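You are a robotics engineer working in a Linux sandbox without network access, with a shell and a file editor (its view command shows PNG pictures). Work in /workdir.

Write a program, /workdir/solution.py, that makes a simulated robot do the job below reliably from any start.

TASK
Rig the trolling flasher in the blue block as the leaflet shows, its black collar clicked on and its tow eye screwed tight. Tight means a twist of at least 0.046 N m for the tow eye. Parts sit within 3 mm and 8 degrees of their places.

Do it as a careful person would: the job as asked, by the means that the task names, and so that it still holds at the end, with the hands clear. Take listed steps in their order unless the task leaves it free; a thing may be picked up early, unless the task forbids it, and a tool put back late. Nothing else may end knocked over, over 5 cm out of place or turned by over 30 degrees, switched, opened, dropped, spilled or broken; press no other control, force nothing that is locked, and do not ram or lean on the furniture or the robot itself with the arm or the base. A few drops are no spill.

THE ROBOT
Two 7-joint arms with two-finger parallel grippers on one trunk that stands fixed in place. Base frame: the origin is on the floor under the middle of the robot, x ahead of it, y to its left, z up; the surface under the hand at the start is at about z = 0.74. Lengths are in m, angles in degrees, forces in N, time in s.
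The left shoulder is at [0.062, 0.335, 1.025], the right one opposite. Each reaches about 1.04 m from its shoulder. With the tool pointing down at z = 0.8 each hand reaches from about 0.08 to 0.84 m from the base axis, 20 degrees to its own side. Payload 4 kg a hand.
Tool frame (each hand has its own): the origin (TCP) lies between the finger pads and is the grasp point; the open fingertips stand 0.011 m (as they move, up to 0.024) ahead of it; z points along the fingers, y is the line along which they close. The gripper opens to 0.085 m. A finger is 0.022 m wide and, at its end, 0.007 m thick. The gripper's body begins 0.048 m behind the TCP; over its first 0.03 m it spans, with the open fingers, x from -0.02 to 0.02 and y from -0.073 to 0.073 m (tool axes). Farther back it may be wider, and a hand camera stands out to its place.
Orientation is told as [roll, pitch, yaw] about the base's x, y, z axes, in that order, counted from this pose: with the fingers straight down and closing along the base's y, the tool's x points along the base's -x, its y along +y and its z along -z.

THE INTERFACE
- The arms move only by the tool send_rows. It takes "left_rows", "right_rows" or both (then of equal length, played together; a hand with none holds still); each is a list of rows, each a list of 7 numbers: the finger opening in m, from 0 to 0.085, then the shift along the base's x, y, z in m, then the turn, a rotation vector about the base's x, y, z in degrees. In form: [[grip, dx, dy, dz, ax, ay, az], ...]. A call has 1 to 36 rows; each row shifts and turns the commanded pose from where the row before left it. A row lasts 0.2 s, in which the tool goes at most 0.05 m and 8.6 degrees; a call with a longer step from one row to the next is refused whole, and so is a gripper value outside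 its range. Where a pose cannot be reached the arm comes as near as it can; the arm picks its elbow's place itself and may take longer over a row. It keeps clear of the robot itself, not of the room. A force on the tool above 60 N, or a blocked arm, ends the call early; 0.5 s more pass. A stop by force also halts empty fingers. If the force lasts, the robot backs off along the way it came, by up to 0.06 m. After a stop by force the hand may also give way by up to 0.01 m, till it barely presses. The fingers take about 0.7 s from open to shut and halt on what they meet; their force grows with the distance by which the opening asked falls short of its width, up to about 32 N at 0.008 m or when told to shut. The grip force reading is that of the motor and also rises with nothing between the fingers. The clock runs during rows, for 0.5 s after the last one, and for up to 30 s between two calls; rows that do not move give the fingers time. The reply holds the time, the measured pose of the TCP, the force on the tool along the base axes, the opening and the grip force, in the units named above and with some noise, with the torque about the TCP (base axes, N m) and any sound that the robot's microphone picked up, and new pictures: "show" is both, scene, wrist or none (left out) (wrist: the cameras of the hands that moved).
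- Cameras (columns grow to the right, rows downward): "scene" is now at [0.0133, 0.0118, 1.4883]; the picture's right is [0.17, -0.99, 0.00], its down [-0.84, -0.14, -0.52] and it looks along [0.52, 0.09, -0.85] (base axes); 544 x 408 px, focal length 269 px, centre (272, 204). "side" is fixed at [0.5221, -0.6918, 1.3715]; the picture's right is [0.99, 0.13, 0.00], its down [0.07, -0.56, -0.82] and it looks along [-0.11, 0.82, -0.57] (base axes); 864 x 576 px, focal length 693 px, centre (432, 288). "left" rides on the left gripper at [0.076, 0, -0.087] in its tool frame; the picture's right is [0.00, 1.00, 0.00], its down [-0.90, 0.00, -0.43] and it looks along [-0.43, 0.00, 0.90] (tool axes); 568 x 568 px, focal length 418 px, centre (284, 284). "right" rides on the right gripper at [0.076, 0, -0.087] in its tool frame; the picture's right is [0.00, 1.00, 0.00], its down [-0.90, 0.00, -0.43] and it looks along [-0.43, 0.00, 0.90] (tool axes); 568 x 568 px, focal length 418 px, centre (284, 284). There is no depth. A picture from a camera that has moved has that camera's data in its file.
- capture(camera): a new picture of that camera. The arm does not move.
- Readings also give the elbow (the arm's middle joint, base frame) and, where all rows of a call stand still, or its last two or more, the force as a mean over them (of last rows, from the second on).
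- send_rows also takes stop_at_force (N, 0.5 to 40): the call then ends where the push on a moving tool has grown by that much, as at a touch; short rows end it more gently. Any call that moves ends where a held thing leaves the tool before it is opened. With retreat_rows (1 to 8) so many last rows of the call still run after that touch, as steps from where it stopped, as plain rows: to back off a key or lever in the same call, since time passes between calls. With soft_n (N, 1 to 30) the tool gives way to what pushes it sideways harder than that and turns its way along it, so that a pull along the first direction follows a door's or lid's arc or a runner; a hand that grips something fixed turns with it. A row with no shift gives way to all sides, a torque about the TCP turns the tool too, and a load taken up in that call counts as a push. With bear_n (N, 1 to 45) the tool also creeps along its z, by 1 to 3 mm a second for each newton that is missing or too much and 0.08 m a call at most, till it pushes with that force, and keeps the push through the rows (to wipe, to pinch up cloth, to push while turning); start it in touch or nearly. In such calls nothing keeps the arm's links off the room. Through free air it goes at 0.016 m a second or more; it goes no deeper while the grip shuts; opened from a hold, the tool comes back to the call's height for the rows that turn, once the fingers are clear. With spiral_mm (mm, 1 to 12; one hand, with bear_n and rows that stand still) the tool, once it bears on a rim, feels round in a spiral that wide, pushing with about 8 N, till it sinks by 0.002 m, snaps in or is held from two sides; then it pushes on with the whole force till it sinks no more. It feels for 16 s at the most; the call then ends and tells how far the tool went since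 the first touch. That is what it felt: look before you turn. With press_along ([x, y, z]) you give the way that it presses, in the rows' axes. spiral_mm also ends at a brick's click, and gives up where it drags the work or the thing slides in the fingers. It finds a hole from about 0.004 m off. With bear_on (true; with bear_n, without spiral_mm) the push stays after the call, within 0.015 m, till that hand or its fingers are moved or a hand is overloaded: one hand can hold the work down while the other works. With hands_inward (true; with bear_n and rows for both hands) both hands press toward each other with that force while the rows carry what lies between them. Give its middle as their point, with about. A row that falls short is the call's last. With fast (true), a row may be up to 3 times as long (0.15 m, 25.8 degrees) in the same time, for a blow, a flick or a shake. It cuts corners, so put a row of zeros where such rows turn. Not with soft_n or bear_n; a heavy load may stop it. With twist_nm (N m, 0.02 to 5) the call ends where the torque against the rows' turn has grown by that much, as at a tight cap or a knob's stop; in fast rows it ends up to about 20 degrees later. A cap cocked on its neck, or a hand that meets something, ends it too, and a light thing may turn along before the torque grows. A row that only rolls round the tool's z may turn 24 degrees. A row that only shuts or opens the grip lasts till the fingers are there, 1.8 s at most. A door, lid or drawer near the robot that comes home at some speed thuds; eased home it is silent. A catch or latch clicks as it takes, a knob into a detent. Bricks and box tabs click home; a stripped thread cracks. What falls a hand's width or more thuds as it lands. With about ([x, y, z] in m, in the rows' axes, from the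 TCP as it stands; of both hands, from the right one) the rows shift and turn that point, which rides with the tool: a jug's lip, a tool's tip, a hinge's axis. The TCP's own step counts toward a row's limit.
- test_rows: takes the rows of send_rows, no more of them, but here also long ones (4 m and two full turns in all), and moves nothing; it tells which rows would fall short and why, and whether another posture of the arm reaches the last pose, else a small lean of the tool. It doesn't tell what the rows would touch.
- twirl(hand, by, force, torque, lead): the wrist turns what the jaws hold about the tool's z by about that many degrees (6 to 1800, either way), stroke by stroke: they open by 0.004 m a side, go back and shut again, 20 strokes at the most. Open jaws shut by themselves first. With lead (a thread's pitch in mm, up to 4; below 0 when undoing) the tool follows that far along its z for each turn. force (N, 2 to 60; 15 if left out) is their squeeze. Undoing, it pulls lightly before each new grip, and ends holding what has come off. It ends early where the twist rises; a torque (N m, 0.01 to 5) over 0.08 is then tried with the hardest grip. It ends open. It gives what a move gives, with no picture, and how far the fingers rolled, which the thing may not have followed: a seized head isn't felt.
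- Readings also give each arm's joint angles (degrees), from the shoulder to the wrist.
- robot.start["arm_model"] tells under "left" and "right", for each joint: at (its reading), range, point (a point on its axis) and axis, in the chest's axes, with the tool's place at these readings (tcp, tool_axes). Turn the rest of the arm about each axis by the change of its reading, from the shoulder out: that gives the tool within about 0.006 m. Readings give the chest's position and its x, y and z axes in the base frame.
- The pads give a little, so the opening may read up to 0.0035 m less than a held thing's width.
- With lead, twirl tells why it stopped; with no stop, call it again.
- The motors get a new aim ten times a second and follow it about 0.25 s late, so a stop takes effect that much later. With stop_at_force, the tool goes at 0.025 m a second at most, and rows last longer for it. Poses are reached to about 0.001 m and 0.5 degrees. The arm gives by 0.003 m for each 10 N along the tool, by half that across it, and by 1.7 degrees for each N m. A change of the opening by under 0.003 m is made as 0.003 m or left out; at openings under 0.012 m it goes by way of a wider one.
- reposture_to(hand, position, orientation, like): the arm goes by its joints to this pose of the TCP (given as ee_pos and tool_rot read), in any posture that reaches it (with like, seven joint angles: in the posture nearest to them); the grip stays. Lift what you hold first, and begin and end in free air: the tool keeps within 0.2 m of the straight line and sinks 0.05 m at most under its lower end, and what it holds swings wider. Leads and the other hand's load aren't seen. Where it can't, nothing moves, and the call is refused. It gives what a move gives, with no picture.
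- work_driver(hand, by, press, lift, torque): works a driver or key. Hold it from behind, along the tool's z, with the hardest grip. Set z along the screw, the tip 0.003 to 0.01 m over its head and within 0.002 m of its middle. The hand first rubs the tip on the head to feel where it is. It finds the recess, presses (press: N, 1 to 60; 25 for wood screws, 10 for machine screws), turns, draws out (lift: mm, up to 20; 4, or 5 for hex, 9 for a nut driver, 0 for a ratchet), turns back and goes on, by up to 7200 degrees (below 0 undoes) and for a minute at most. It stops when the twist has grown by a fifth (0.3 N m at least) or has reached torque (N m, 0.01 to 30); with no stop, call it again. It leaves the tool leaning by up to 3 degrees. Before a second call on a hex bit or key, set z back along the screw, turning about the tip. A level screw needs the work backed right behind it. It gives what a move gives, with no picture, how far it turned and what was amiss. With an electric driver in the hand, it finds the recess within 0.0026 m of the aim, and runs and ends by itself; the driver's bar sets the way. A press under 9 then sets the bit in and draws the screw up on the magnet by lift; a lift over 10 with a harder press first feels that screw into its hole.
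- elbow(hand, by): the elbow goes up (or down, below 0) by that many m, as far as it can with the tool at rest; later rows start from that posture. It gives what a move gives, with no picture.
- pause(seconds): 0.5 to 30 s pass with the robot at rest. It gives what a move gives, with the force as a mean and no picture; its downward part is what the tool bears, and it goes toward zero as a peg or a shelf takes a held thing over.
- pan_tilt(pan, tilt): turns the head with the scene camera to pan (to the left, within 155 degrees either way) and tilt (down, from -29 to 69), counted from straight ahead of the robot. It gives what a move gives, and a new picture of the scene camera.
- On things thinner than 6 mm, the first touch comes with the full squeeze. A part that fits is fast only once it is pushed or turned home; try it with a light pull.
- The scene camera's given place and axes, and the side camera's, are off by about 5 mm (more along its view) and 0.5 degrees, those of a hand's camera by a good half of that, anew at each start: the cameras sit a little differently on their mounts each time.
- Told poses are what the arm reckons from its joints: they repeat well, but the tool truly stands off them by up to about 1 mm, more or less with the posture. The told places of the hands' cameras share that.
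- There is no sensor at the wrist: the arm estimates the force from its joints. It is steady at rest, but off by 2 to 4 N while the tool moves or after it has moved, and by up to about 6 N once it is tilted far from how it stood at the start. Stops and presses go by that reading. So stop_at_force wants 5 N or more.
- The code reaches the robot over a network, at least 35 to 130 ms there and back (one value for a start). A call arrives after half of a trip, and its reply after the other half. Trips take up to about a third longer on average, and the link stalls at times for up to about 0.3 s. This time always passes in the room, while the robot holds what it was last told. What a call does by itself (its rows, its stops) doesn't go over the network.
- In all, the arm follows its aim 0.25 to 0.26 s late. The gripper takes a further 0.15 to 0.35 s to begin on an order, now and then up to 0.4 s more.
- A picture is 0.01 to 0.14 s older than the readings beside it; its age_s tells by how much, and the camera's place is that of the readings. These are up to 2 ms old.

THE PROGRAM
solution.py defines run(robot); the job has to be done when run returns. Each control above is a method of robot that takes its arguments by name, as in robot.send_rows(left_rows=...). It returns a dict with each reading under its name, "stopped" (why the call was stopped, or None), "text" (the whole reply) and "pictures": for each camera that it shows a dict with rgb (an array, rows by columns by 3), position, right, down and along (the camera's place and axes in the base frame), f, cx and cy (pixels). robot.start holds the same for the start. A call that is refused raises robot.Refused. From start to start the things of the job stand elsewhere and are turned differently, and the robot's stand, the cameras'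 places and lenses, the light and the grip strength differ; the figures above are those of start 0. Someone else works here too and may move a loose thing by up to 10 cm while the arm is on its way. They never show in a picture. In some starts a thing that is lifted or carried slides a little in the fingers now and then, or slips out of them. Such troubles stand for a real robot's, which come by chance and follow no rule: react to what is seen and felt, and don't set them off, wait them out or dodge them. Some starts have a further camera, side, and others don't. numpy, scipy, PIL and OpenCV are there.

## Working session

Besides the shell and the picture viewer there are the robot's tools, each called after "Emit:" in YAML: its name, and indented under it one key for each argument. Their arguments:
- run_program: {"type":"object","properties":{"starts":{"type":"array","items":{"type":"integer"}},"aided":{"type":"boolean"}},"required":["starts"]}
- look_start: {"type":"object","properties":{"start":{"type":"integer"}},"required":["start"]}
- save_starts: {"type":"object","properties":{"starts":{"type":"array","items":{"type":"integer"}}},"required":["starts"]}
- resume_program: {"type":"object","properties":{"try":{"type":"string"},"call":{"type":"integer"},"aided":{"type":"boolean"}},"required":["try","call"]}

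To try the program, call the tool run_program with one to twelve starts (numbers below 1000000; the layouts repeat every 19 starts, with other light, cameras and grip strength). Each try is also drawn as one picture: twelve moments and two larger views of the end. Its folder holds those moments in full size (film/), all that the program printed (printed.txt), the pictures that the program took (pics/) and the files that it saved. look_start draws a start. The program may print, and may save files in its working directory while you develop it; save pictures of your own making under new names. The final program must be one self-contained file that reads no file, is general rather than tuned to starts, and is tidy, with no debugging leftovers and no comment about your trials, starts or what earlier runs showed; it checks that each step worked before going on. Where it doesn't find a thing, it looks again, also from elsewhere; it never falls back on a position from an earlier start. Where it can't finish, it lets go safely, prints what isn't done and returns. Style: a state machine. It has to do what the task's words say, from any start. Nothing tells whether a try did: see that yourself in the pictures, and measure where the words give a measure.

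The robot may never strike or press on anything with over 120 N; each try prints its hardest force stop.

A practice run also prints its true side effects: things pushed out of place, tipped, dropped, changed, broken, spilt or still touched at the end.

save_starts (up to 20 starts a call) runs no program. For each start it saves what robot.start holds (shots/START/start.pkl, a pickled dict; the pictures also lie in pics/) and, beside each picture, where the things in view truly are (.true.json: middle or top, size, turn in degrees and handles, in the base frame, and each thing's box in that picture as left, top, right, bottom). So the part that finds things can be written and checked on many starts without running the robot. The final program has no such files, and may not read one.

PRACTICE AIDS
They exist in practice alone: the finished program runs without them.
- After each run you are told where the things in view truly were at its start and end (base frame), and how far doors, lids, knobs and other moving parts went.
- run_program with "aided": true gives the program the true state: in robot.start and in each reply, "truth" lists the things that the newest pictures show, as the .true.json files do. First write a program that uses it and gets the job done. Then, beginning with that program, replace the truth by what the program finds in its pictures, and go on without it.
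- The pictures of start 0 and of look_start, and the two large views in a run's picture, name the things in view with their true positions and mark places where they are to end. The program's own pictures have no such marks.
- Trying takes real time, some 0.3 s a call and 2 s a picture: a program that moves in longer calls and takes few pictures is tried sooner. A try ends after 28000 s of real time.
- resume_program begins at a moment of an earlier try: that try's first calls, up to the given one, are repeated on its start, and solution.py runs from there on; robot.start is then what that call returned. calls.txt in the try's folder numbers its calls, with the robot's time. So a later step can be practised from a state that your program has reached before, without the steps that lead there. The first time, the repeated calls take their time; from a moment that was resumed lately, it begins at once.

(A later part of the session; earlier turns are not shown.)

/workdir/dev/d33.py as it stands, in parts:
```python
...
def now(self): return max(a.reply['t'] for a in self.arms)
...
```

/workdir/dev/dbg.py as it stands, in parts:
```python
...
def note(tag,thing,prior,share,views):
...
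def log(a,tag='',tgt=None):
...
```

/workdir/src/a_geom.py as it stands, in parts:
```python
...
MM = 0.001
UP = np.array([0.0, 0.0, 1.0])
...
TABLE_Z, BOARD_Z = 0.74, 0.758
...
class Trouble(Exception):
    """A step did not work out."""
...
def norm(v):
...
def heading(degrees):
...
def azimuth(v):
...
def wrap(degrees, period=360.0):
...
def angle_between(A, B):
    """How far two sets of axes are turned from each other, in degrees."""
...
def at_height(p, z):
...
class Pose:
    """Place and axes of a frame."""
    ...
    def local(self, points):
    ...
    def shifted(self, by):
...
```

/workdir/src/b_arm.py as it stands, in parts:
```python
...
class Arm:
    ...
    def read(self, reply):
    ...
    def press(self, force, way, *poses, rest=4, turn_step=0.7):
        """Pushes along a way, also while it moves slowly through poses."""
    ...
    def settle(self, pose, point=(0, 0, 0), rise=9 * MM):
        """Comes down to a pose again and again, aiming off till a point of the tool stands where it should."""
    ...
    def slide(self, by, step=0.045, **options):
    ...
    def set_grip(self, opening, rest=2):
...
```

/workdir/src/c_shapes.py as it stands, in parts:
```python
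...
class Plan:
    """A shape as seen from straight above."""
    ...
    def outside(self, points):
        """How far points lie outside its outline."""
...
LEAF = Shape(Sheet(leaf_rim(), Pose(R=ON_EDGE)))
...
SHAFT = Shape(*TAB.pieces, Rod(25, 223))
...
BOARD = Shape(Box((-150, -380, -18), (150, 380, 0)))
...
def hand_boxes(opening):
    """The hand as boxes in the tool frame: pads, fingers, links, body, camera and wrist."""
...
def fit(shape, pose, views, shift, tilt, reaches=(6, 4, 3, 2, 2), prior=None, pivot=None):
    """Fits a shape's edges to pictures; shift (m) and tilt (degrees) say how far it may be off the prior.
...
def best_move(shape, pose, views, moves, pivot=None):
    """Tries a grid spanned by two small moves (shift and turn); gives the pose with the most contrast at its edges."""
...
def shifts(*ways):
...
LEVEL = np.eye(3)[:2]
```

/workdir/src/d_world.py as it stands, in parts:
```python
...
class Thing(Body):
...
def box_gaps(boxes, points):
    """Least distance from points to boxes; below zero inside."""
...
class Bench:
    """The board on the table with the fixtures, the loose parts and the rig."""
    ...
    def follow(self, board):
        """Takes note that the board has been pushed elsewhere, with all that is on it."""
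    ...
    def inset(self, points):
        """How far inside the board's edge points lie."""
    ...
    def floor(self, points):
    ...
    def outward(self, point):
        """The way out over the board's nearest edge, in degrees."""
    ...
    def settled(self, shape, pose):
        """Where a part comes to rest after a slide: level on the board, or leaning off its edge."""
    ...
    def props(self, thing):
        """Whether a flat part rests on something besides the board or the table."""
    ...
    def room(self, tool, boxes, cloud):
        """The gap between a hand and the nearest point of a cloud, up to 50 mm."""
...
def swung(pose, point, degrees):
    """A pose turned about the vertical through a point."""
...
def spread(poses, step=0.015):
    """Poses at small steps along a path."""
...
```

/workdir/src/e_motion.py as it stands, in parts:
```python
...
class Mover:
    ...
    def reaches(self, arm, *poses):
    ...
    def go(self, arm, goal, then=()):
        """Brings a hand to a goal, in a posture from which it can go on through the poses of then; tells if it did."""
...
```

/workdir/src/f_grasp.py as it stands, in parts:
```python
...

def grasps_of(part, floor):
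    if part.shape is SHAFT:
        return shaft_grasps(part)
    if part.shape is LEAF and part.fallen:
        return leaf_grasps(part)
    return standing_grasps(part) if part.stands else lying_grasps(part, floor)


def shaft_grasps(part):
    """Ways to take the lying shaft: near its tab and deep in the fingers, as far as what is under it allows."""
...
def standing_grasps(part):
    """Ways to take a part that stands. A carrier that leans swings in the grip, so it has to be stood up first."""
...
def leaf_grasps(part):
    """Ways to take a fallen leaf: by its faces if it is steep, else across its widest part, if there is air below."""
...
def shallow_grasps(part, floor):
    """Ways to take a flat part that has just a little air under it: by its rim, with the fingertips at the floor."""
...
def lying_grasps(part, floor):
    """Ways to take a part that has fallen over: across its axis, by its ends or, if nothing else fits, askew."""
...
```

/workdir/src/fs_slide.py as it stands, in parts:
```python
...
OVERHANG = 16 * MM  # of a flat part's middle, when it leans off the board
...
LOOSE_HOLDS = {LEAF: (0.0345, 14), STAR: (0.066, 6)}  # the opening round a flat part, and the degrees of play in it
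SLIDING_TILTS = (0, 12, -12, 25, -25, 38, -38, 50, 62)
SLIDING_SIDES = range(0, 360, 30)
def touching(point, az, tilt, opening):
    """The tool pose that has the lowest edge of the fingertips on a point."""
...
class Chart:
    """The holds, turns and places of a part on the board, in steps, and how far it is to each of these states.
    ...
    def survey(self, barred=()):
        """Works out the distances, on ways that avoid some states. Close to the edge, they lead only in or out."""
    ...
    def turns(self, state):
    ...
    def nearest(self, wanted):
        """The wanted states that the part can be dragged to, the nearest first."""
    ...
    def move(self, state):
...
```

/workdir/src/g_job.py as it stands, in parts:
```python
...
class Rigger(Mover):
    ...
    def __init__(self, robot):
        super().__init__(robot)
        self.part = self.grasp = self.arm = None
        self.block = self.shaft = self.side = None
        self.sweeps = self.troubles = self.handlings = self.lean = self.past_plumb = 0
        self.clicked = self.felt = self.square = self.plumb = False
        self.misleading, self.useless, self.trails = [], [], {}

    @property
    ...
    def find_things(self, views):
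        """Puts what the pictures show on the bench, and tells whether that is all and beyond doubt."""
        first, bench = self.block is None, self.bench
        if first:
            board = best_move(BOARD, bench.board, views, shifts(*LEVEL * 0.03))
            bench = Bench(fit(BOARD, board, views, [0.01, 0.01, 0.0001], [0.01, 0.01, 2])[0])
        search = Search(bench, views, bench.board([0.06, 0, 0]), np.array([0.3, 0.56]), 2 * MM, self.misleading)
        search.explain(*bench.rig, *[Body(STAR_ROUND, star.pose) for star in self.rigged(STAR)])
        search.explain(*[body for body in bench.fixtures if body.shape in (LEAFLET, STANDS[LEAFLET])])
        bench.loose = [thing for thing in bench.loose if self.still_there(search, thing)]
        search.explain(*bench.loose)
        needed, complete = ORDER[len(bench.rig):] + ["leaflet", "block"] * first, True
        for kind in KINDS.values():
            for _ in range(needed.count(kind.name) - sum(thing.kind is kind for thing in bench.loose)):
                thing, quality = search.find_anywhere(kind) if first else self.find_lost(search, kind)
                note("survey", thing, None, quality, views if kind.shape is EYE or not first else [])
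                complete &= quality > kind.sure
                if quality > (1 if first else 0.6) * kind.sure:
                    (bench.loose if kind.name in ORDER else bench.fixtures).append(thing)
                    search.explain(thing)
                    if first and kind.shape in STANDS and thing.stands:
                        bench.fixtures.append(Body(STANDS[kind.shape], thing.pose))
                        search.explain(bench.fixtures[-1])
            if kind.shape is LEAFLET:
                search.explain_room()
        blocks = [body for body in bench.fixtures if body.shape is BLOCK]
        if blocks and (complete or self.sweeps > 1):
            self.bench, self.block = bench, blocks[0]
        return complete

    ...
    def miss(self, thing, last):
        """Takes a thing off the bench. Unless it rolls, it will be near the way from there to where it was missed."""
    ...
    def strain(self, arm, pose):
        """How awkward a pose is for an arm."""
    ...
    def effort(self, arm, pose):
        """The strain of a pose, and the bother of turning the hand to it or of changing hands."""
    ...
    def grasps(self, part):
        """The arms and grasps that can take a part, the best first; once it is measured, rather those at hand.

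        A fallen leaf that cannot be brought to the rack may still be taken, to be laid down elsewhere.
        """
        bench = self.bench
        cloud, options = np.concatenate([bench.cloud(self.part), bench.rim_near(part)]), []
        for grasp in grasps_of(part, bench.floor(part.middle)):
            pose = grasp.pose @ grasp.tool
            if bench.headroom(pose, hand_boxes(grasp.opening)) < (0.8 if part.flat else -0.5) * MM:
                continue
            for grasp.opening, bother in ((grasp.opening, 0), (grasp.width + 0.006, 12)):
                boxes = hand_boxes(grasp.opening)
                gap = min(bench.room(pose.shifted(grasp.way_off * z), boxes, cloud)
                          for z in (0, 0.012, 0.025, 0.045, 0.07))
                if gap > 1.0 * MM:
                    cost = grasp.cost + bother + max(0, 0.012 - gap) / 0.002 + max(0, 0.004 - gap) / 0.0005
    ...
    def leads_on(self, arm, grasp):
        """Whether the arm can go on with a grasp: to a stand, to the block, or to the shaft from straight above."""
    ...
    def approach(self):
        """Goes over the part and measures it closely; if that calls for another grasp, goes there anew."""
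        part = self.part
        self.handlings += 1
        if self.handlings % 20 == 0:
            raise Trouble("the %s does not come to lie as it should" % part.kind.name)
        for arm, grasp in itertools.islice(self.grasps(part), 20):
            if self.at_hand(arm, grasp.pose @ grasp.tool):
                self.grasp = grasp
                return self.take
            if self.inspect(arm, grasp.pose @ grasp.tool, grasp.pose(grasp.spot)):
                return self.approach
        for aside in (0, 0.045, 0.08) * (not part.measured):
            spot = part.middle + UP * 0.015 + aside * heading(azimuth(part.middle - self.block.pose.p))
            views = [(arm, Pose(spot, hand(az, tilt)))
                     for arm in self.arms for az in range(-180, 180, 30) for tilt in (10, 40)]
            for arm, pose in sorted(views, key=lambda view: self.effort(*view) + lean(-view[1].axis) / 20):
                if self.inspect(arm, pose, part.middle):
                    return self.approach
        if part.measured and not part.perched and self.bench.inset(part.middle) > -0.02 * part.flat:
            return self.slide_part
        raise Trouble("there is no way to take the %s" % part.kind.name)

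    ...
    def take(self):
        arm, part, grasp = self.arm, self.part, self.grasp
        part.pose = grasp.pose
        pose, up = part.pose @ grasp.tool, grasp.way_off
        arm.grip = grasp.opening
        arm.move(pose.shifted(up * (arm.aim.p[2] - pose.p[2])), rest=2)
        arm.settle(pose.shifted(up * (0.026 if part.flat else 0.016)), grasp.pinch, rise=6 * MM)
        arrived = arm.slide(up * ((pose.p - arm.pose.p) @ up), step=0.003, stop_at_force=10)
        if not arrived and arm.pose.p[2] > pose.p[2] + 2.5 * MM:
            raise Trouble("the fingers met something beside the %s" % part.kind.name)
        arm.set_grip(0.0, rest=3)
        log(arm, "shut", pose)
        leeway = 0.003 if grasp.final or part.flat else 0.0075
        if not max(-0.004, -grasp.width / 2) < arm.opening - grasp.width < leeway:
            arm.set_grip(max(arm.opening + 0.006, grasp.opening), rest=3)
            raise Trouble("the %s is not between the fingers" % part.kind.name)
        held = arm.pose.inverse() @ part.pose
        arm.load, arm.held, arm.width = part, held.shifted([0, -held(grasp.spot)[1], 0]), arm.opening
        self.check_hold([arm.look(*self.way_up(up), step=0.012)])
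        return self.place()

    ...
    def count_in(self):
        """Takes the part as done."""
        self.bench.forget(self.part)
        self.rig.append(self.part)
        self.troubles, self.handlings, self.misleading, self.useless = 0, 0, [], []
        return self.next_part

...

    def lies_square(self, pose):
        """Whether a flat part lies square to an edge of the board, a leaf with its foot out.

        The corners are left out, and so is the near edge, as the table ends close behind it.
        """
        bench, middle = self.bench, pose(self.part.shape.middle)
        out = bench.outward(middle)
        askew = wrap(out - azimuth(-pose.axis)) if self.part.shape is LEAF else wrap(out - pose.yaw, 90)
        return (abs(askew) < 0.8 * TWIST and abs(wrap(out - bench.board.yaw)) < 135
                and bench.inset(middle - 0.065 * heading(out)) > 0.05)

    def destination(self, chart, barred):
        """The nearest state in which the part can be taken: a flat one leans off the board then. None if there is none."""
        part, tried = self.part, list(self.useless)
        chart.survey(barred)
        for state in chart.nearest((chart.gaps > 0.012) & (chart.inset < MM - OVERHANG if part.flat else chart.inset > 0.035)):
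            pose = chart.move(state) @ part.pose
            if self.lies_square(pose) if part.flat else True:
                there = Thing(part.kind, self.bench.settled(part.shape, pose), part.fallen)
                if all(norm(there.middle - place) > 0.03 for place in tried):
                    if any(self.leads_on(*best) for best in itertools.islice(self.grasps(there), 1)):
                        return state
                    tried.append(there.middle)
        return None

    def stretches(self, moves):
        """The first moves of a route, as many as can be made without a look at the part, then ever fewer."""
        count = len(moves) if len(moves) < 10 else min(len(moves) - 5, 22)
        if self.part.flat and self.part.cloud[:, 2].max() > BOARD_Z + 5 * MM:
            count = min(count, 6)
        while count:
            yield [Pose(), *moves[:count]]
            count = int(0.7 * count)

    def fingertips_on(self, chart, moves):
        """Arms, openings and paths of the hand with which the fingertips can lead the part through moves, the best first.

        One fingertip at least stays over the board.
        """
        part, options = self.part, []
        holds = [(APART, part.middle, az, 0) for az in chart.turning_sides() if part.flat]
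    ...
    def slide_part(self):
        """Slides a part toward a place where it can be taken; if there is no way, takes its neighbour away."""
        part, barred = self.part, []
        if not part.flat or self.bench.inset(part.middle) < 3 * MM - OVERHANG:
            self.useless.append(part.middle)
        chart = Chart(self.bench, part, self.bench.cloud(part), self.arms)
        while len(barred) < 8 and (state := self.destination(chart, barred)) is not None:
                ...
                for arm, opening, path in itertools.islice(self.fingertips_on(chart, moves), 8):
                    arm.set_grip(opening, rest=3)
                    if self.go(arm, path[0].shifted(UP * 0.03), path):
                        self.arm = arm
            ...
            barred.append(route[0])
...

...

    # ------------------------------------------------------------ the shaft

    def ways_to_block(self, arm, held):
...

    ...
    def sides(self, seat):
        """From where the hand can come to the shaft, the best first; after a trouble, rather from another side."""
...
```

```bash
cd /workdir; grep -h "touch" runs/032_start20*/log.txt | cut -c1-170 | head -50; cat dev/replan.py; cat dev/kinhem.py; cat dev/slog.py
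```

```text
    touch r t 262.3 [ 0.6024 -0.3792  0.7841] [-71   0] F [-3.1, 2.2, 3.8] o 0.0484 [ 0.2 -0.2 -0.9] stopped in row 11 (right hand): the forc 
    touch r t 323.0 [ 0.6002 -0.3754  0.7857] [-65 -12] F [-0.3, 0.9, 4.0] o 0.0484 [-0.3  0.1 -1. ] stopped in row 13 (right hand): the forc 
    touch r t 372.6 [ 0.6038 -0.3812  0.7863] [-65 -25] F [-1.2, -1.1, 3.0] o 0.0484 [ 0.3  0.1 -6.5] stopped in row 16 (right hand): the forc 
    touch r t 427.1 [ 0.5999 -0.3767  0.7861] [-30   0] F [0.3, 1.2, 0.9] o 0.0 [ 0.6  0.4 -0.4] stopped in row 13 (right hand): the forc 
    touch r t 465.4 [ 0.5999 -0.3761  0.7863] [-30   0] F [-1.4, 2.4, 2.2] o 0.0039 [0.4 0.9 0.8] stopped in row 11 (right hand): the forc 
    touch r t 558.3 [ 0.5999 -0.3774  0.786 ] [0 0] F [-1.0, -0.4, 2.3] o 0.0 [ 0.4 -0.1 -0.6] stopped in row 11 (right hand): the forc 
    touch r t 593.7 [ 0.6005 -0.3776  0.7857] [0 0] F [1.1, 1.0, 2.0] o 0.0 [ 0.7 -0.3 -0.7] stopped in row 13 (right hand): the forc 
    touch r t 632.2 [ 0.6006 -0.3767  0.7862] [0 0] F [-2.1, -0.9, 4.4] o 0.0099 [ 0.8  0.3 -0.3] stopped in row 11 (right hand): the forc 
    touch r t 680.7 [ 0.6001 -0.3768  0.7859] [0 0] F [-0.6, -1.7, 2.6] o 0.0 [ 0.2  0.7 -0.9] stopped in row 10 (right hand): the forc 
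    touch r t 718.8 [ 0.6001 -0.377   0.7858] [0 0] F [0.5, -0.2, 2.2] o 0.0 [ 0.1  0.2 -0.9] stopped in row 13 (right hand): the forc 
    touch r t 755.5 [ 0.6009 -0.3774  0.786 ] [0 0] F [-1.5, 0.7, 1.4] o 0.0 [ 0.8 -0.2 -0.4] stopped in row 13 (right hand): the forc 
    touch r t 790.8 [ 0.6008 -0.3772  0.786 ] [0 0] F [-1.2, -0.3, 3.4] o 0.0 [ 0.6  0.  -0.1] stopped in row 12 (right hand): the forc 
    touch r t 826.9 [ 0.6004 -0.3776  0.7858] [0 0] F [-2.9, -0.1, 2.1] o 0.0 [ 0.2 -0.4 -0.3] stopped in row 10 (right hand): the forc 
    touch r t 869.2 [ 0.6007 -0.3768  0.7858] [0 0] F [1.2, -0.6, 1.9] o 0.0 [ 0.2  0.4 -0.9] stopped in row 10 (right hand): the forc 
    touch r t 947.4 [ 0.6012 -0.3769  0.7857] [0 0] F [-1.0, 0.4, 3.1] o 0.0 [ 0.4  0.2 -0.7] stopped in row 11 (right hand): the forc 
    touch r t 986.2 [ 0.6013 -0.377   0.7858] [0 0] F [-2.0, -0.3, 2.5] o 0.0 [ 0.1  0.2 -1.1] stopped in row 12 (right hand): the forc 
    touch r t 1023.0 [ 0.6014 -0.3769  0.7856] [0 0] F [-1.2, 1.0, 3.3] o 0.0 [ 0.3  0.3 -0.8] stopped in row 12 (right hand): the forc 
    touch r t 1062.2 [ 0.6021 -0.3768  0.7857] [0 0] F [1.3, -1.0, 3.4] o 0.0 [ 0.9  0.4 -0.7] stopped in row 13 (right hand): the forc 
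    touch r t 1098.8 [ 0.602  -0.377   0.7857] [0 0] F [-1.5, 0.4, 2.6] o 0.0 [ 0.6  0.1 -1. ] stopped in row 13 (right hand): the forc 
    touch r t 1135.4 [ 0.6015 -0.3767  0.786 ] [0 0] F [-1.5, 0.7, 2.6] o 0.0 [0.1 0.4 0.1] stopped in row 10 (right hand): the forc 
    touch r t 1171.9 [ 0.6015 -0.3773  0.7858] [0 0] F [0.4, -0.5, 1.5] o 0.0 [-0.  -0.  -0.4] stopped in row 11 (right hand): the forc 
    touch r t 1207.8 [ 0.6023 -0.3768  0.786 ] [0 0] F [-0.6, 0.9, 1.8] o 0.0 [ 0.5  0.4 -0.7] stopped in row 11 (right hand): the forc 
    touch r t 1245.7 [ 0.6026 -0.3769  0.786 ] [0 0] F [-1.1, 2.4, 1.2] o 0.0 [ 0.5  0.4 -0.8] stopped in row 12 (right hand): the forc 
    touch r t 279.8 [ 0.5591 -0.1985  0.7858] [0 0] F [2.4, 0.0, 3.0] o 0.0 [-0.   0.  -0.3] stopped in row 11 (right hand): the forc 
    touch r t 330.6 [ 0.56   -0.1984  0.7854] [0 0] F [3.2, 0.5, 1.1] o 0.0 [ 0.7  0.5 -1. ] stopped in row 12 (right hand): the forc 
    touch r t 380.7 [ 0.5596 -0.1984  0.7859] [0 0] F [3.7, 0.6, 5.4] o 0.0031 [ 0.1 -0.2 -0.1] stopped in row 9 (right hand): the force 
    touch r t 427.2 [ 0.5608 -0.1989  0.7854] [0 0] F [1.4, 0.4, 2.5] o 0.0 [ 0.6 -0.1 -0.8] stopped in row 11 (right hand): the forc 
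    touch r t 472.9 [ 0.5601 -0.1992  0.7856] [0 0] F [2.6, 0.6, 1.8] o 0.0027 [-0.2 -0.2 -0.6] stopped in row 9 (right hand): the force 
    touch r t 568.6 [ 0.5609 -0.1986  0.7854] [0 0] F [2.0, -0.8, 1.8] o 0.0 [ 0.6  0.4 -0.2] stopped in row 12 (right hand): the forc 
    touch r t 613.2 [ 0.5614 -0.1995  0.7857] [0 0] F [2.0, 0.7, -0.3] o 0.0 [ 0.2  0.4 -0.7] stopped in row 11 (right hand): the forc 
    touch r t 659.1 [ 0.5611 -0.1994  0.786 ] [0 0] F [1.3, 1.6, 2.7] o 0.0101 [-0.1  0.4 -0.1] stopped in row 11 (right hand): the forc 
    touch r t 712.2 [ 0.5609 -0.1998  0.7857] [0 0] F [4.0, 0.2, 2.2] o 0.0 [-0.3  0.   1.7] stopped in row 10 (right hand): the forc 
    touch r t 758.8 [ 0.5625 -0.2008  0.7854] [0 0] F [3.6, -0.5, 1.5] o 0.0 [ 0.5 -0.3  1. ] stopped in row 10 (right hand): the forc 
    touch r t 807.4 [ 0.5628 -0.2005  0.7857] [0 0] F [1.8, 0.2, 0.4] o 0.0035 [ 0.6  0.4 -0. ] stopped in row 11 (right hand): the forc 
    touch r t 901.5 [ 0.5632 -0.201   0.7852] [0 0] F [2.9, -0.9, 0.0] o 0.0 [ 0.5  0.1 -1. ] stopped in row 11 (right hand): the forc 
    touch r t 946.6 [ 0.5628 -0.2013  0.7855] [0 0] F [3.1, -0.9, 1.3] o 0.0 [ 0.1 -0.1 -0.8] stopped in row 11 (right hand): the forc 
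    touch r t 991.1 [ 0.5638 -0.2014  0.7854] [0 0] F [2.6, 1.1, 1.1] o 0.0 [ 1.  -0.2 -0.4] stopped in row 11 (right hand): the forc 
    touch r t 1037.0 [ 0.564  -0.2018  0.7854] [0 0] F [2.9, -0.4, 3.1] o 0.0 [ 0.6  0.3 -0.3] stopped in row 11 (right hand): the forc 
    touch r t 1082.9 [ 0.5643 -0.2025  0.7852] [0 0] F [4.3, 0.2, 0.6] o 0.0 [ 0.6 -0.3 -0.9] stopped in row 12 (right hand): the forc 
    touch r t 1128.8 [ 0.5637 -0.2033  0.7852] [0 0] F [1.7, -1.7, 1.3] o 0.0 [-0.4 -0.4 -0.7] stopped in row 11 (right hand): the forc 
    touch r t 204.2 [ 0.5026 -0.2189  0.7854] [0 0] F [-0.5, -0.3, 1.6] o 0.0 [ 0.4  0.4 -1.9] stopped in row 13 (right hand): the forc 
    touch r t 253.4 [ 0.5041 -0.2199  0.7854] [0 0] F [-1.2, 0.3, -0.4] o 0.0 [ 0.8  0.5 -0.6] stopped in row 13 (right hand): the forc 
    touch r t 299.6 [ 0.4918 -0.199   0.7871] [30 12] F [-0.8, 0.1, -0.3] o 0.0 [ 0.5  0.5 -1.9] stopped in row 12 (right hand): the forc 
    touch r t 351.6 [ 0.4874 -0.2035  0.7864] [60  0] F [0.7, 0.6, -0.3] o 0.0 [ 1.   0.4 -0.9] stopped in row 13 (right hand): the forc 
    touch r t 393.5 [ 0.4881 -0.2166  0.7844] [ 44 -12] F [-0.6, -1.7, 1.4] o 0.0483 [ 0.2  0.5 -7.8] stopped in row 18 (right hand): the forc 
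    touch r t 452.2 [ 0.5037 -0.2354  0.786 ] [0 0] F [-0.6, -2.0, 1.6] o 0.0035 [ 0.  -0.1 -1.2] stopped in row 12 (right hand): the forc 
    touch r t 590.1 [ 0.487  -0.2132  0.7844] [ 29 -12] F [0.8, -1.1, 0.6] o 0.0483 [ 0.5  0.5 -3.2] stopped in row 14 (right hand): the forc 
    touch r t 648.2 [ 0.4909 -0.204   0.7834] [36  0] F [0.6, -0.2, 2.3] o 0.0483 [-0.   0.3  1. ] stopped in row 10 (right hand): the forc 
    touch r t 685.8 [ 0.5001 -0.2038  0.7805] [26  0] F [-0.1, 0.8, -0.5] o 0.0483 [0.3 0.  0.3] stopped in row 10 (right hand): the forc 
    touch r t 727.4 [ 0.507  -0.2144  0.7804] [-4  0] F [-0.4, -2.0, 0.0] o 0.0483 [-0.   0.3  0.2] stopped in row 10 (right hand): the forc 
exec(open('/workdir/dev/kinlib.py').read())
# replay planning from a checkpoint: r.py run ck
def resume(run,ck):
    r=Sim(int(run.split('start')[1])%19);job,st=load_state('/workdir/runs/%s/%s'%(run,ck),r);r.job=job
    for a in job.arms:
        r.ch[a.name]=a.chain;r.q[a.name]=a.joints;r.p[a.name]=a.chain.forward(a.joints)[0];a.aim=r.p[a.name];r.o[a.name]=a.opening
    return job,st
def play(job,state):
    b=job.bench;n0=len(job.rig);n=0;LOG.clear();part=job.part
    LOG.append('%s at %s az %d lean %d:'%(part.kind.name,b.board.local(part.middle).round(3),azimuth(part.pose.axis),lean(part.pose.axis)))
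    t0=time.time();tr=0
    while len(job.rig)==n0 and n<90:
        try:
            nm=state.__name__;t1=time.time();state=state();n+=1
            if nm=='slide_part': LOG.append('-> %s az %d (%.0fs)'%(b.board.local(part.middle)[:2].round(2),azimuth(part.pose.axis),time.time()-t1))
            elif time.time()-t1>6: LOG.append('[%s %.0fs]'%(nm,time.time()-t1))
            if nm=='set_down' and part.shape is LEAF: part.pose=b.settled(LEAF,part.pose@Pose(R=spin(90*(abs(part.pose.R[2,1])<.7))))
        except Trouble as e:
            LOG.append("\n   TROUBLE %s in %s"%(e,state.__name__));tr+=1;state=job.next_part
            if tr>1: break
    print('%.0fs'%(time.time()-t0),' '.join(LOG).replace('settled ','>'),'' if len(job.rig)>n0 else 'FAIL',flush=True)
if __name__=='__main__':
    job,st=resume(sys.argv[1],sys.argv[2]);play(job,job.approach)
"""kinhem.py seeds... : planner test for a part moved by someone to a tight place"""
exec(open('/workdir/dev/kinflat.py').read().split("for seed in")[0].replace("what=sys.argv[1]",""))
for seed in eval(sys.argv[1]):
    rng=np.random.default_rng(seed);t0=time.time();r,job=make(seed%19);b=job.bench
    forward(job,int(rng.choice([1,2,3,5,6,7,13,14,15,16,17])));n0=len(job.rig)
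    part=sorted([t for t in b.loose if job.is_due(t)],key=lambda t:job.from_block(t.middle))[0];src=part.middle
    c=b.cloud(part);c=c[c[:,2]<BOARD_Z+.04];tree=cKDTree(c[:,:2]);R=part.pose.R if abs(lean(part.pose.axis)-25)>20 else np.eye(3)
    for k in range(5000):
        xy=(src if k<300 else job.block.pose.p)+np.r_[rng.uniform(-.1,.1,2),0]
        part.pose=part.shape.resting(spin(rng.uniform(0,360))@R,xy,BOARD_Z)
        if b.inset(xy)>.012 and .004<tree.query(part.cloud[:,:2])[0].min()<.012 and job.from_block(xy)>.05: break
    LOG.clear();LOG.append('%s n=%d from block %s gap %.0f:'%(part.kind.name,n0,(xy-job.block.pose.p)[:2].round(3),tree.query(part.cloud[:,:2])[0].min()/MM))
    job.part=part;state=job.approach;n=0;job.arm=job.arms[0]
    while len(job.rig)==n0 and n<60:
        try:
            nm=state.__name__;t1=time.time();state=state();n+=1
            if nm=='slide_part': LOG.append('-> %s (%.0fs)'%((part.middle-job.block.pose.p)[:2].round(3),time.time()-t1))
        except Trouble as e:
            LOG.append('\n   TROUBLE %s in %s'%(e,state.__name__));break
    print(seed,'%.0fs'%(time.time()-t0),' '.join(LOG).replace('settled ','>'),'' if len(job.rig)>n0 else 'FAIL',flush=True)
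import sys,re
for st in sys.argv[2:]:
    print('=====',st);last=''
    for l in open('/workdir/runs/%s_start%s/log.txt'%(sys.argv[1],st)):
        l=l.rstrip()
        m=re.match(r'#(\d+) located (.*?) \[(.*?)\] lean (\S+) yaw (\S+) d \[(.*?)\] rot \[(.*?)\] share (\S+)(?: TRUE err \[(.*?)\] tilt (\S+) yaw (\S+))?',l)
        if m:
            f=lambda s,k=1:' '.join('%.0f'%(float(x)*k) for x in (s or '').split())
            print(' L%s %s [%s] %s/%s d[%s] r[%s] %s T[%s]%s/%s'%(m[1],m[2][:4],f(m[3],1000),f(m[4]),f(m[5]),f(m[6]),f(m[7]),m[8][:4],f(m[9]),m[10],f(m[11])));continue
        m=re.match(r'\s+(touch|led|shut|in \S+|set down|back) (.) t (\S+) \[(.*?)\] \[(.*?)\] F \[(.*?)\] o (\S+)',l)
        if m: print('    %s %s %s [%s] (%s) F[%s] o%.0f%s'%(m[1],m[2],m[3].split('.')[0],' '.join('%.0f'%(float(x)*1000) for x in m[4].split()),' '.join(m[5].split()),' '.join('%.0f'%float(x) for x in m[6].split(',')),float(m[7])*1000,' STOP' if 'held' in l else ''));continue
        if l.startswith('!!'): print(l[:80])
```

```bash
cd /workdir; cat > /tmp/edit1.py <<'EOF'
import sys,re
sys.path.insert(0,'/workdir/dev'); from sub import sub
s=open('/workdir/src/g_job.py').read()
a=s.index('    def lies_square(self, pose):');b=s.index('    # ------------------------------------------------------------ the shaft\n')
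new='''    def lies_square(self, pose):
        """Whether a flat part would lie square to an edge of the board, a leaf with its foot out.

        The corners are left out, and so is the near edge, as the table ends close behind it.
        """
        bench, middle = self.bench, pose(self.part.shape.middle)
        out = bench.outward(middle)
        askew = wrap(out - azimuth(-pose.axis)) if self.part.shape is LEAF else wrap(out - pose.yaw, 90)
        return (abs(askew) < (5 if angle_between(pose.R, self.part.pose.R) > 1 else 14)
                and abs(wrap(out - bench.board.yaw)) < 135 and bench.inset(middle - 0.065 * heading(out)) > 0.05)

    def destination(self, chart, barred):
        """The nearest state in which the part can be taken, or None. A flat part leans off the board then."""
        part, tried = self.part, list(self.useless)
        chart.survey(barred)
        wanted = chart.inset < MM - OVERHANG if part.flat else chart.inset > 0.035
        for state in chart.nearest(wanted & (chart.gaps > 0.012)):
            pose = chart.move(state) @ part.pose
            if not part.flat or self.lies_square(pose):
                there = Thing(part.kind, self.bench.settled(part.shape, pose), part.fallen)
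                if all(norm(there.middle - place) > 0.03 for place in tried):
                    if any(self.leads_on(*best) for best in itertools.islice(self.grasps(there), 1)):
                        return state
                    tried.append(there.middle)
        return None

    def attempts(self):
        """How often a flat part has been taken or pushed to no avail just as it lies now."""
        return self.part.flat * sum(cKDTree(cloud).query(self.part.cloud)[0].max() < 5 * MM for cloud in self.handled)

    def slide_part(self):
        """Slides a part toward a place where it can be taken; if there is no way, takes its neighbour away.

        A push from the side may shift the board as well, so it is followed by a look round.
        """
        bench, part, barred = self.bench, self.part, []
        if not part.flat or bench.inset(part.middle) < 3 * MM - OVERHANG:
            self.useless.append(part.middle)
        chart, stuck = Chart(bench, part, bench.cloud(part), self.arms), bench.props(part) or self.attempts() % 2
        self.handled.append(part.cloud)
        if stuck and self.lead(chart.shoves(), chart.cloud, 3):
            self.miss(part, part.pose)
            return self.survey
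        while len(barred) < 8 and (state := self.destination(chart, barred)) is not None:
            route = chart.route(state)
            note("route", part, None, len(route), [])
            ways, force, then = (chart.swivels, 3, self.survey) if chart.turns(route[0]) else (chart.drags, 8, self.approach)
            for moves in chart.stretches(route):
                if self.lead(ways(moves), chart.cloud, force):
                    part.pose, part.measured = bench.settled(part.shape, moves[-1] @ part.pose), False
                    return then
            barred.append(route[0])
        near = [thing for thing in bench.loose
                if thing is not part and not thing.kind.perch and norm(thing.middle - part.middle) < 0.17]
        if not near:
            raise Trouble("there is no way to slide the %s" % part.kind.name)
        self.part, self.useless = min(near, key=lambda thing: norm(thing.middle - part.middle)), []
        return self.approach

    def lead(self, ways, cloud, force):
        """Takes the best of some ways of the fingertips that is clear of a cloud, and tells whether there was one."""
        options = [(cost + self.effort(arm, path[0]) + self.strain(arm, path[-1]), arm, opening, path)
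                   for cost, opening, path in ways for arm in self.arms]
        for _, arm, opening, path in sorted(options, key=lambda option: option[0]):
            boxes, above = hand_boxes(opening), path[0].shifted(UP * 0.03)
            if all(self.bench.room(pose, boxes, cloud) > 2 * MM
                   for pose in itertools.chain(path[::-1], spread([above, *path], 0.009))):
                if self.reaches(arm, above.shifted(UP * 0.03), *path):
                    if abs(arm.opening - opening) > 3 * MM:
                        arm.set_grip(opening, rest=3)
                    if self.go(arm, above, path):
                        self.arm = arm
                        self.wipe(path, force)
                        return True
        return False

    def wipe(self, path, force):
        """Sets the fingertips down at the start of a path and leads them along it under a light push."""
        arm = self.arm
        arm.settle(path[0].shifted(UP * 0.008))
        arm.slide(-UP * 0.022, step=0.0012, stop_at_force=6)
        log(arm, "touch", path[0])
        if arm.pose.p[2] > path[0].p[2] + 4.5 * MM:
            raise Trouble("the fingers met something beside the %s" % self.part.kind.name)
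        arm.press(force, -UP)
        for first in range(1, len(path), 5):
            poses = [Pose(at_height(pose.p, arm.aim.p[2]), pose.R) for pose in path[first:first + 5]]
            arm.press(force, -UP, *poses, rest=0, turn_step=2.5)
            log(arm, "led", poses[-1])
        arm.slide(UP * 0.012, step=0.0015)
        arm.slide(UP * 0.02, step=0.005)

'''
s=s[:a]+new+s[b:]
open('/workdir/src/g_job.py','w').write(s)
sub('g_job.py','''                    if abs(arm.opening - opening) > 3 * MM:
                        arm.set_grip(opening, rest=3)
''','''                    arm.set_grip(opening, rest=3)
''')
sub('g_job.py','''            ways, force, then = (chart.swivels, 3, self.survey) if chart.turns(route[0]) else (chart.drags, 8, self.approach)
            for moves in chart.stretches(route):
                if self.lead(ways(moves), chart.cloud, force):
                    part.pose, part.measured = bench.settled(part.shape, moves[-1] @ part.pose), False
                    return then
''','''            turns = chart.turns(route[0])
            for moves in chart.stretches(route):
                if self.lead(chart.swivels(moves) if turns else chart.drags(moves), chart.cloud, 3 if turns else 8):
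                    part.pose, part.measured = bench.settled(part.shape, moves[-1] @ part.pose), False
                    return self.survey if turns else self.approach
''')
sub('g_job.py','''        self.misleading, self.useless, self.trails = [], [], {}
''','''        self.misleading, self.useless, self.handled, self.trails = [], [], [], {}
''')
sub('g_job.py','''        self.troubles, self.handlings, self.misleading, self.useless = 0, 0, [], []
''','''        self.troubles, self.handlings, self.misleading, self.useless, self.handled = 0, 0, [], [], []
''')
sub('g_job.py','''        first, bench = self.block is None, self.bench
        if first:
            board = best_move(BOARD, bench.board, views, shifts(*LEVEL * 0.03))
            bench = Bench(fit(BOARD, board, views, [0.01, 0.01, 0.0001], [0.01, 0.01, 2])[0])
''','''        first, bench = self.block is None, self.bench
        board = best_move(BOARD, bench.board, views, shifts(*LEVEL * 0.03))
        board, share = fit(BOARD, board, views, [0.01, 0.01, 0.0001], [0.01, 0.01, 2])
        if first:
            bench = Bench(board)
        elif len(views) > 4 and share > 0.5 and norm(board(BOARD.corners) - bench.board(BOARD.corners)).max() > 3 * MM:
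            log(self.arm, "board moved %s" % np.round((board.p - bench.board.p) / MM, 1))
            bench.follow(board)
''')
sub('g_job.py','''        for grasp in grasps_of(part, bench.floor(part.middle)):
''','''        for grasp in grasps_of(part, bench.floor(part.middle), part is self.part and bench.props(part)):
''')
sub('f_grasp.py','''def grasps_of(part, floor):
    if part.shape is SHAFT:
        return shaft_grasps(part)
    if part.shape is LEAF and part.fallen:
        return leaf_grasps(part)
    return standing_grasps(part) if part.stands else lying_grasps(part, floor)
''','''def grasps_of(part, floor, propped):
    if part.shape is SHAFT:
        yield from shaft_grasps(part)
    elif part.shape is LEAF and part.fallen:
        yield from leaf_grasps(part)
    else:
        yield from standing_grasps(part) if part.stands else lying_grasps(part, floor)
    if propped:
        yield from shallow_grasps(part, floor)
''')
sub('g_job.py','''        for arm, grasp in itertools.islice(self.grasps(part), 20):
''','''        for arm, grasp in itertools.islice(self.grasps(part), 20 if self.attempts() % 3 < 2 else 0):
''')
sub('g_job.py','''        part.pose = grasp.pose
        pose, up = part.pose @ grasp.tool, grasp.way_off
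''','''        part.pose = grasp.pose
        self.handled.append(part.cloud)
        pose, up = part.pose @ grasp.tool, grasp.way_off
''')
s=open('/workdir/src/fs_slide.py').read()
s+='''
    def stretches(self, route):
        """The first moves of a route, as many as can be made in one hold and without a look, then ever fewer."""
        count = len(list(itertools.takewhile(lambda state: self.turns(state) == self.turns(route[0]), route)))
        count = min(20, count - 5 * (count == len(route) > 8))
        while count:
            yield [Pose(), *map(self.move, route[:count])]
            count = int(0.7 * count)

    def drags(self, moves):
        """Ways to drag the part through moves: a cost, the hand's opening and its path."""
        part, cloud = self.part, self.part.cloud
        for spot in part.middle + self.spots:
            aside = norm((cloud - spot)[:, :2])
            top = at_height(spot, cloud[aside < aside.min() + 0.008, 2].max())
            if all(self.bench.inset(move(top)) > 3 * MM for move in moves[1:]):
                for az, tilt in itertools.product(SLIDING_SIDES, SLIDING_TILTS):
                    start = touching(top, az, tilt, 0.0)
                    yield norm(spot - part.middle) / 0.01 + abs(tilt) / 10, 0.0, [move @ start for move in moves]

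    def swivels(self, moves):
        """Ways to turn the part through moves. The hand turns farther, as the part has play between the fingers."""
        opening, play = LOOSE_HOLDS[self.part.shape]
        moves = [*moves, swung(moves[-1], self.part.middle, play * np.sign(moves[1].yaw))]
        for az in self.part.sides():
            start = touching(at_height(self.part.middle, BOARD_Z), az, 0, opening)
            yield 0, opening, [move @ start for move in moves]

    def ways_off(self):
        """The directions and lengths of short shifts that take the part clear of what it rests on or sticks at."""
        part, plan, top = self.part, Plan(self.part.shape, self.part.pose), self.part.cloud[:, 2].max()
        near = self.cloud[(self.cloud[:, 2] < top + 0.015) & (norm((self.cloud - part.middle)[:, :2]) < 0.13)]
        walls = near[near[:, 2] > top + 0.007]
        for az in range(0, 360, 15):
            for length in np.arange(0.01, 0.05, 0.005):
                shift = length * heading(az)
                if (plan.outside(walls - shift).min(initial=1) < plan.outside(walls).min(initial=0)
                        or self.bench.inset(part.middle + shift) < 0.015):
                    break
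                if plan.outside(near - shift).min(initial=1) > 4 * MM:
                    yield az, length
                    break

    def shoves(self):
        """Ways to push the part off with the shut fingertips, which stand on the board behind it."""
        middle, cloud, boxes = self.part.middle, self.part.cloud, hand_boxes(0.0)
        around = cKDTree(self.cloud[self.cloud[:, 2] < BOARD_Z + 0.02, :2])
        for (az, length), aside in itertools.product(self.ways_off(), np.array([0, 10, -10, 20, -20, 28, -28]) * MM):
            way, across = heading(az), heading(az + 90)
            rear = ((cloud - middle) @ way)[abs((cloud - middle) @ across - aside) < 5 * MM].min(initial=1)
            spot = at_height(middle + aside * across + (rear - 0.018) * way, BOARD_Z)
            track = np.linspace(spot, spot + (length + 0.011) * way, 6)
            if self.bench.inset(spot) > 5 * MM and around.query(track[:, :2])[0].min() > 9 * MM:
                for side, tilt in itertools.product(SLIDING_SIDES, SLIDING_TILTS[:5]):
                    path = [touching(point, side, tilt, 0.0) for point in track[[0, -1]]]
                    if box_gaps(boxes, path[0].local(cloud[::4])) > 2 * MM:
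                        yield (length + abs(aside)) / 0.005 + abs(tilt) / 10, 0.0, path
'''
open('/workdir/src/fs_slide.py','w').write(s)
EOF
python3 /tmp/edit1.py; grep -n "shaft\b.*pose\|self.side" src/g_job.py | head -40; cat dev/env.py; sed -n 1,200p dev/dbg.py | grep -n "def load_state" -A25
```

```text
25:        self.block = self.shaft = self.side = None
248:        return norm(arm.chain.wrist(Pose(self.shaft.pose(UP * (SHAFT.height + 0.04)), hand(0, 0)))) < 0.715
613:        upright = Pose(self.shaft.pose.p, self.block.pose.R)
617:        note("shaft", Thing(Kind("rod", bare, "", 0, 223, 0), pose), upright, share, views)
620:        self.shaft.pose = Pose(upright.p, pose.R)
629:        return Pose(self.shaft.pose.p + UP * height, spin(thing.pose.yaw))
633:        held, shaft = self.arm.held, self.shaft.pose
640:        shaft, arm = self.shaft.pose, self.arm
641:        foot = self.lower(shaft.local(arm.pose(arm.held.p))[2] - height, -shaft.axis, **options)
675:                cost += 5 * (self.troubles > 0 and self.side is not None and abs(wrap(az - self.side)) < 25)
690:        for self.side, poses in itertools.islice(self.sides(seat), 8 * self.can_thread()):
700:        arm.move(self.on_shaft(top + 0.014, self.side), step=0.02)
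701:        arm.settle(self.on_shaft(top + 0.004, self.side), arm.held.p)
702:        log(arm, "settled", self.on_shaft(top + 0.004, self.side))
719:        self.let_go(Pose(self.shaft.pose(UP * self.seat_height()), (arm.pose @ arm.held).R))
736:                arm.settle(self.on_shaft(seat + 0.013, self.side).shifted(offset), arm.held.p)
751:                arm.press(force, -self.shaft.pose.axis, rest=8)
765:            spot = self.part.pose(UP * COLLAR.height) - back * MM * heading(self.side)
766:            pose = pinching(spot, hand(self.side, THREAD_TILT), corner)
791:        part.pose = Pose(self.shaft.pose(UP * self.seat_height()), self.block.pose.R)
792:        pose = Pose(part.pose.p + UP * 0.035 - 0.06 * heading(self.side), hand(self.side, THREAD_TILT))
908:        az = azimuth(self.shaft.pose.p - arm.chain.shoulder)
924:        return Pose(self.shaft.pose.p + UP * (SHAFT.height - 0.007 + fingertip(KINDS["tow eye"].width)), hand(az, 0))
953:        arm.load, arm.lost = None, Pose(self.shaft.pose(UP * (SHAFT.height - 0.007)), self.shaft.pose.R)
964:        pose = self.round_tip(azimuth(self.shaft.pose.p - arm.chain.shoulder))
978:        ways = [(0, [Pose(self.shaft.pose.p + 0.11 * (UP - heading(az)), hand(az, THREAD_TILT))
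990:        self.lean = (hood.p - self.shaft.pose.p) @ self.block.pose.R[:, 1]
1004:        self.shaft.pose = self.shaft.pose.shifted(across * ((seen.p - self.shaft.pose.p) @ across))
1085:        if over_shaft and self.is_due(part) and self.side is not None:
import sys,glob
sys.path.insert(0,'/workdir/dev')
for _f in sorted(glob.glob('/workdir/src/*.py')): exec(compile(open(_f).read(),_f,'exec'))
exec(open('/workdir/dev/dbg.py').read())
from mont import mont
def section(v,c,half=22,z0=-3,z1=25,s=14,normal=None):
    """picture on the upright plane through c that faces the camera; c=(x,y,zbase)"""
    c=np.array(c,float);d=unit((c-v.camera.p)*[1,1,0]) if normal is None else normal;e=np.cross(d,UP)
    X,Z=np.meshgrid(np.arange(-half*s,half*s+1)/s,np.arange(z1*s,z0*s-1,-1)/s)
    im=cv2.remap(v.rgb,*v.project(c+X[...,None]*MM*e+Z[...,None]*MM*UP).astype(np.float32).transpose(2,0,1),cv2.INTER_CUBIC)
    im=(255*(im/255.)**0.75).astype(np.uint8).copy()
    for x in range(-half//5*5+5,half+1,5):
        for z in range(0,z1+1,5): cv2.circle(im,(int((x+half)*s),int((z1-z)*s)),1,(0,255,255) if x and z else (255,0,255),-1)
    return im
def plan_view(v,c,half=22,s=10):
    c=np.array(c,float);X,Y=np.meshgrid(np.arange(-half*s,half*s+1)/s,np.arange(half*s,-half*s-1,-1)/s)
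    im=cv2.remap(v.rgb,*v.project(c+np.dstack([X,Y,0*X])*MM).astype(np.float32).transpose(2,0,1),cv2.INTER_CUBIC)
    im=(255*(im/255.)**0.75).astype(np.uint8).copy()
    for x in range(-half//5*5+5,half+1,5):
        for z in range(-half//5*5+5,half+1,5): cv2.circle(im,(int((x+half)*s),int((half-z)*s)),1,(0,255,255) if x and z else (255,0,255),-1)
    return im
def overlay(v,shape,pose,half=None,s=3,more=()):
    c=v.project(pose(shape.middle));half=half or int(shape.radius*v.f/v.camera.local(pose(shape.middle))[2]*1.25)+6
    s=s if s>20 else s*2*half;k=s/(2*half)
    M=np.array([[k,0,(half-c[0])*k],[0,k,(half-c[1])*k]]);im=cv2.warpAffine(v.rgb,M,(int(s),int(s)),flags=cv2.INTER_CUBIC)
    for sh,po in ((shape,pose),*more):
        for u in seen_edges(sh,po,v)[1]: cv2.circle(im,tuple(np.round((M@np.r_[u,1])*16).astype(int)),20,(0,255,255),-1,cv2.LINE_AA,4)
    return im
def survey_data(N):
    d=glob.glob('/workdir/runs/01[78]_start%d'%N)[0];p,R,T,names=pickle.load(open(d+'/survey.pkl','rb'))
    return Pose(p,R),[loadv(d+'/s%d'%i) for i in range(len(names))],names,T,loadv(d+'/scene')
NAMES={'green rig bead':'green bead','red rig bead':'red bead','rotor leaf':'leaf','flasher shaft':'shaft','star collar':'collar'}
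def true_things(T):
    out=[];seen=[]
    for t in T:
        k=KINDS[NAMES.get(t['name'],t['name'])];R=spin(t['yaw'])
        if any(n==k.name and norm(np.array(c)-t['centre'])<.005 for n,c in seen): continue
        seen.append((k.name,t['centre']))
        if k.name=='shaft': R=np.array([[0,0,1],[-1,0,0],[0,-1,0.]]).T
        th=Thing(k,Pose(np.array(t['centre'])-R@k.shape.middle,R));th.tilt=t['tilt'];out.append(th)
    S=[t for t in out if t.kind.name=='shaft'][0].middle.copy();S[2]=BOARD_Z
    th=Thing(KINDS['block'],Pose(S+[0.076,-0.014,0],spin(90)));th.tilt=0
    return out+[th],S
78:def load_state(path,robot):
79-    class U(pickle.Unpickler):
80-        def persistent_load(s,i): return robot if i[0]=='robot' else KINDS[i[1]] if i[0]=='kind' else _SHAPES()[i[1]] if i[0]=='s' else globals().get(i[1],Rigger)
81-    job=U(open(path,'rb')).load();_n[0]=job._n
82-    return job,getattr(job,job._state)
83-UNTIL=99
```

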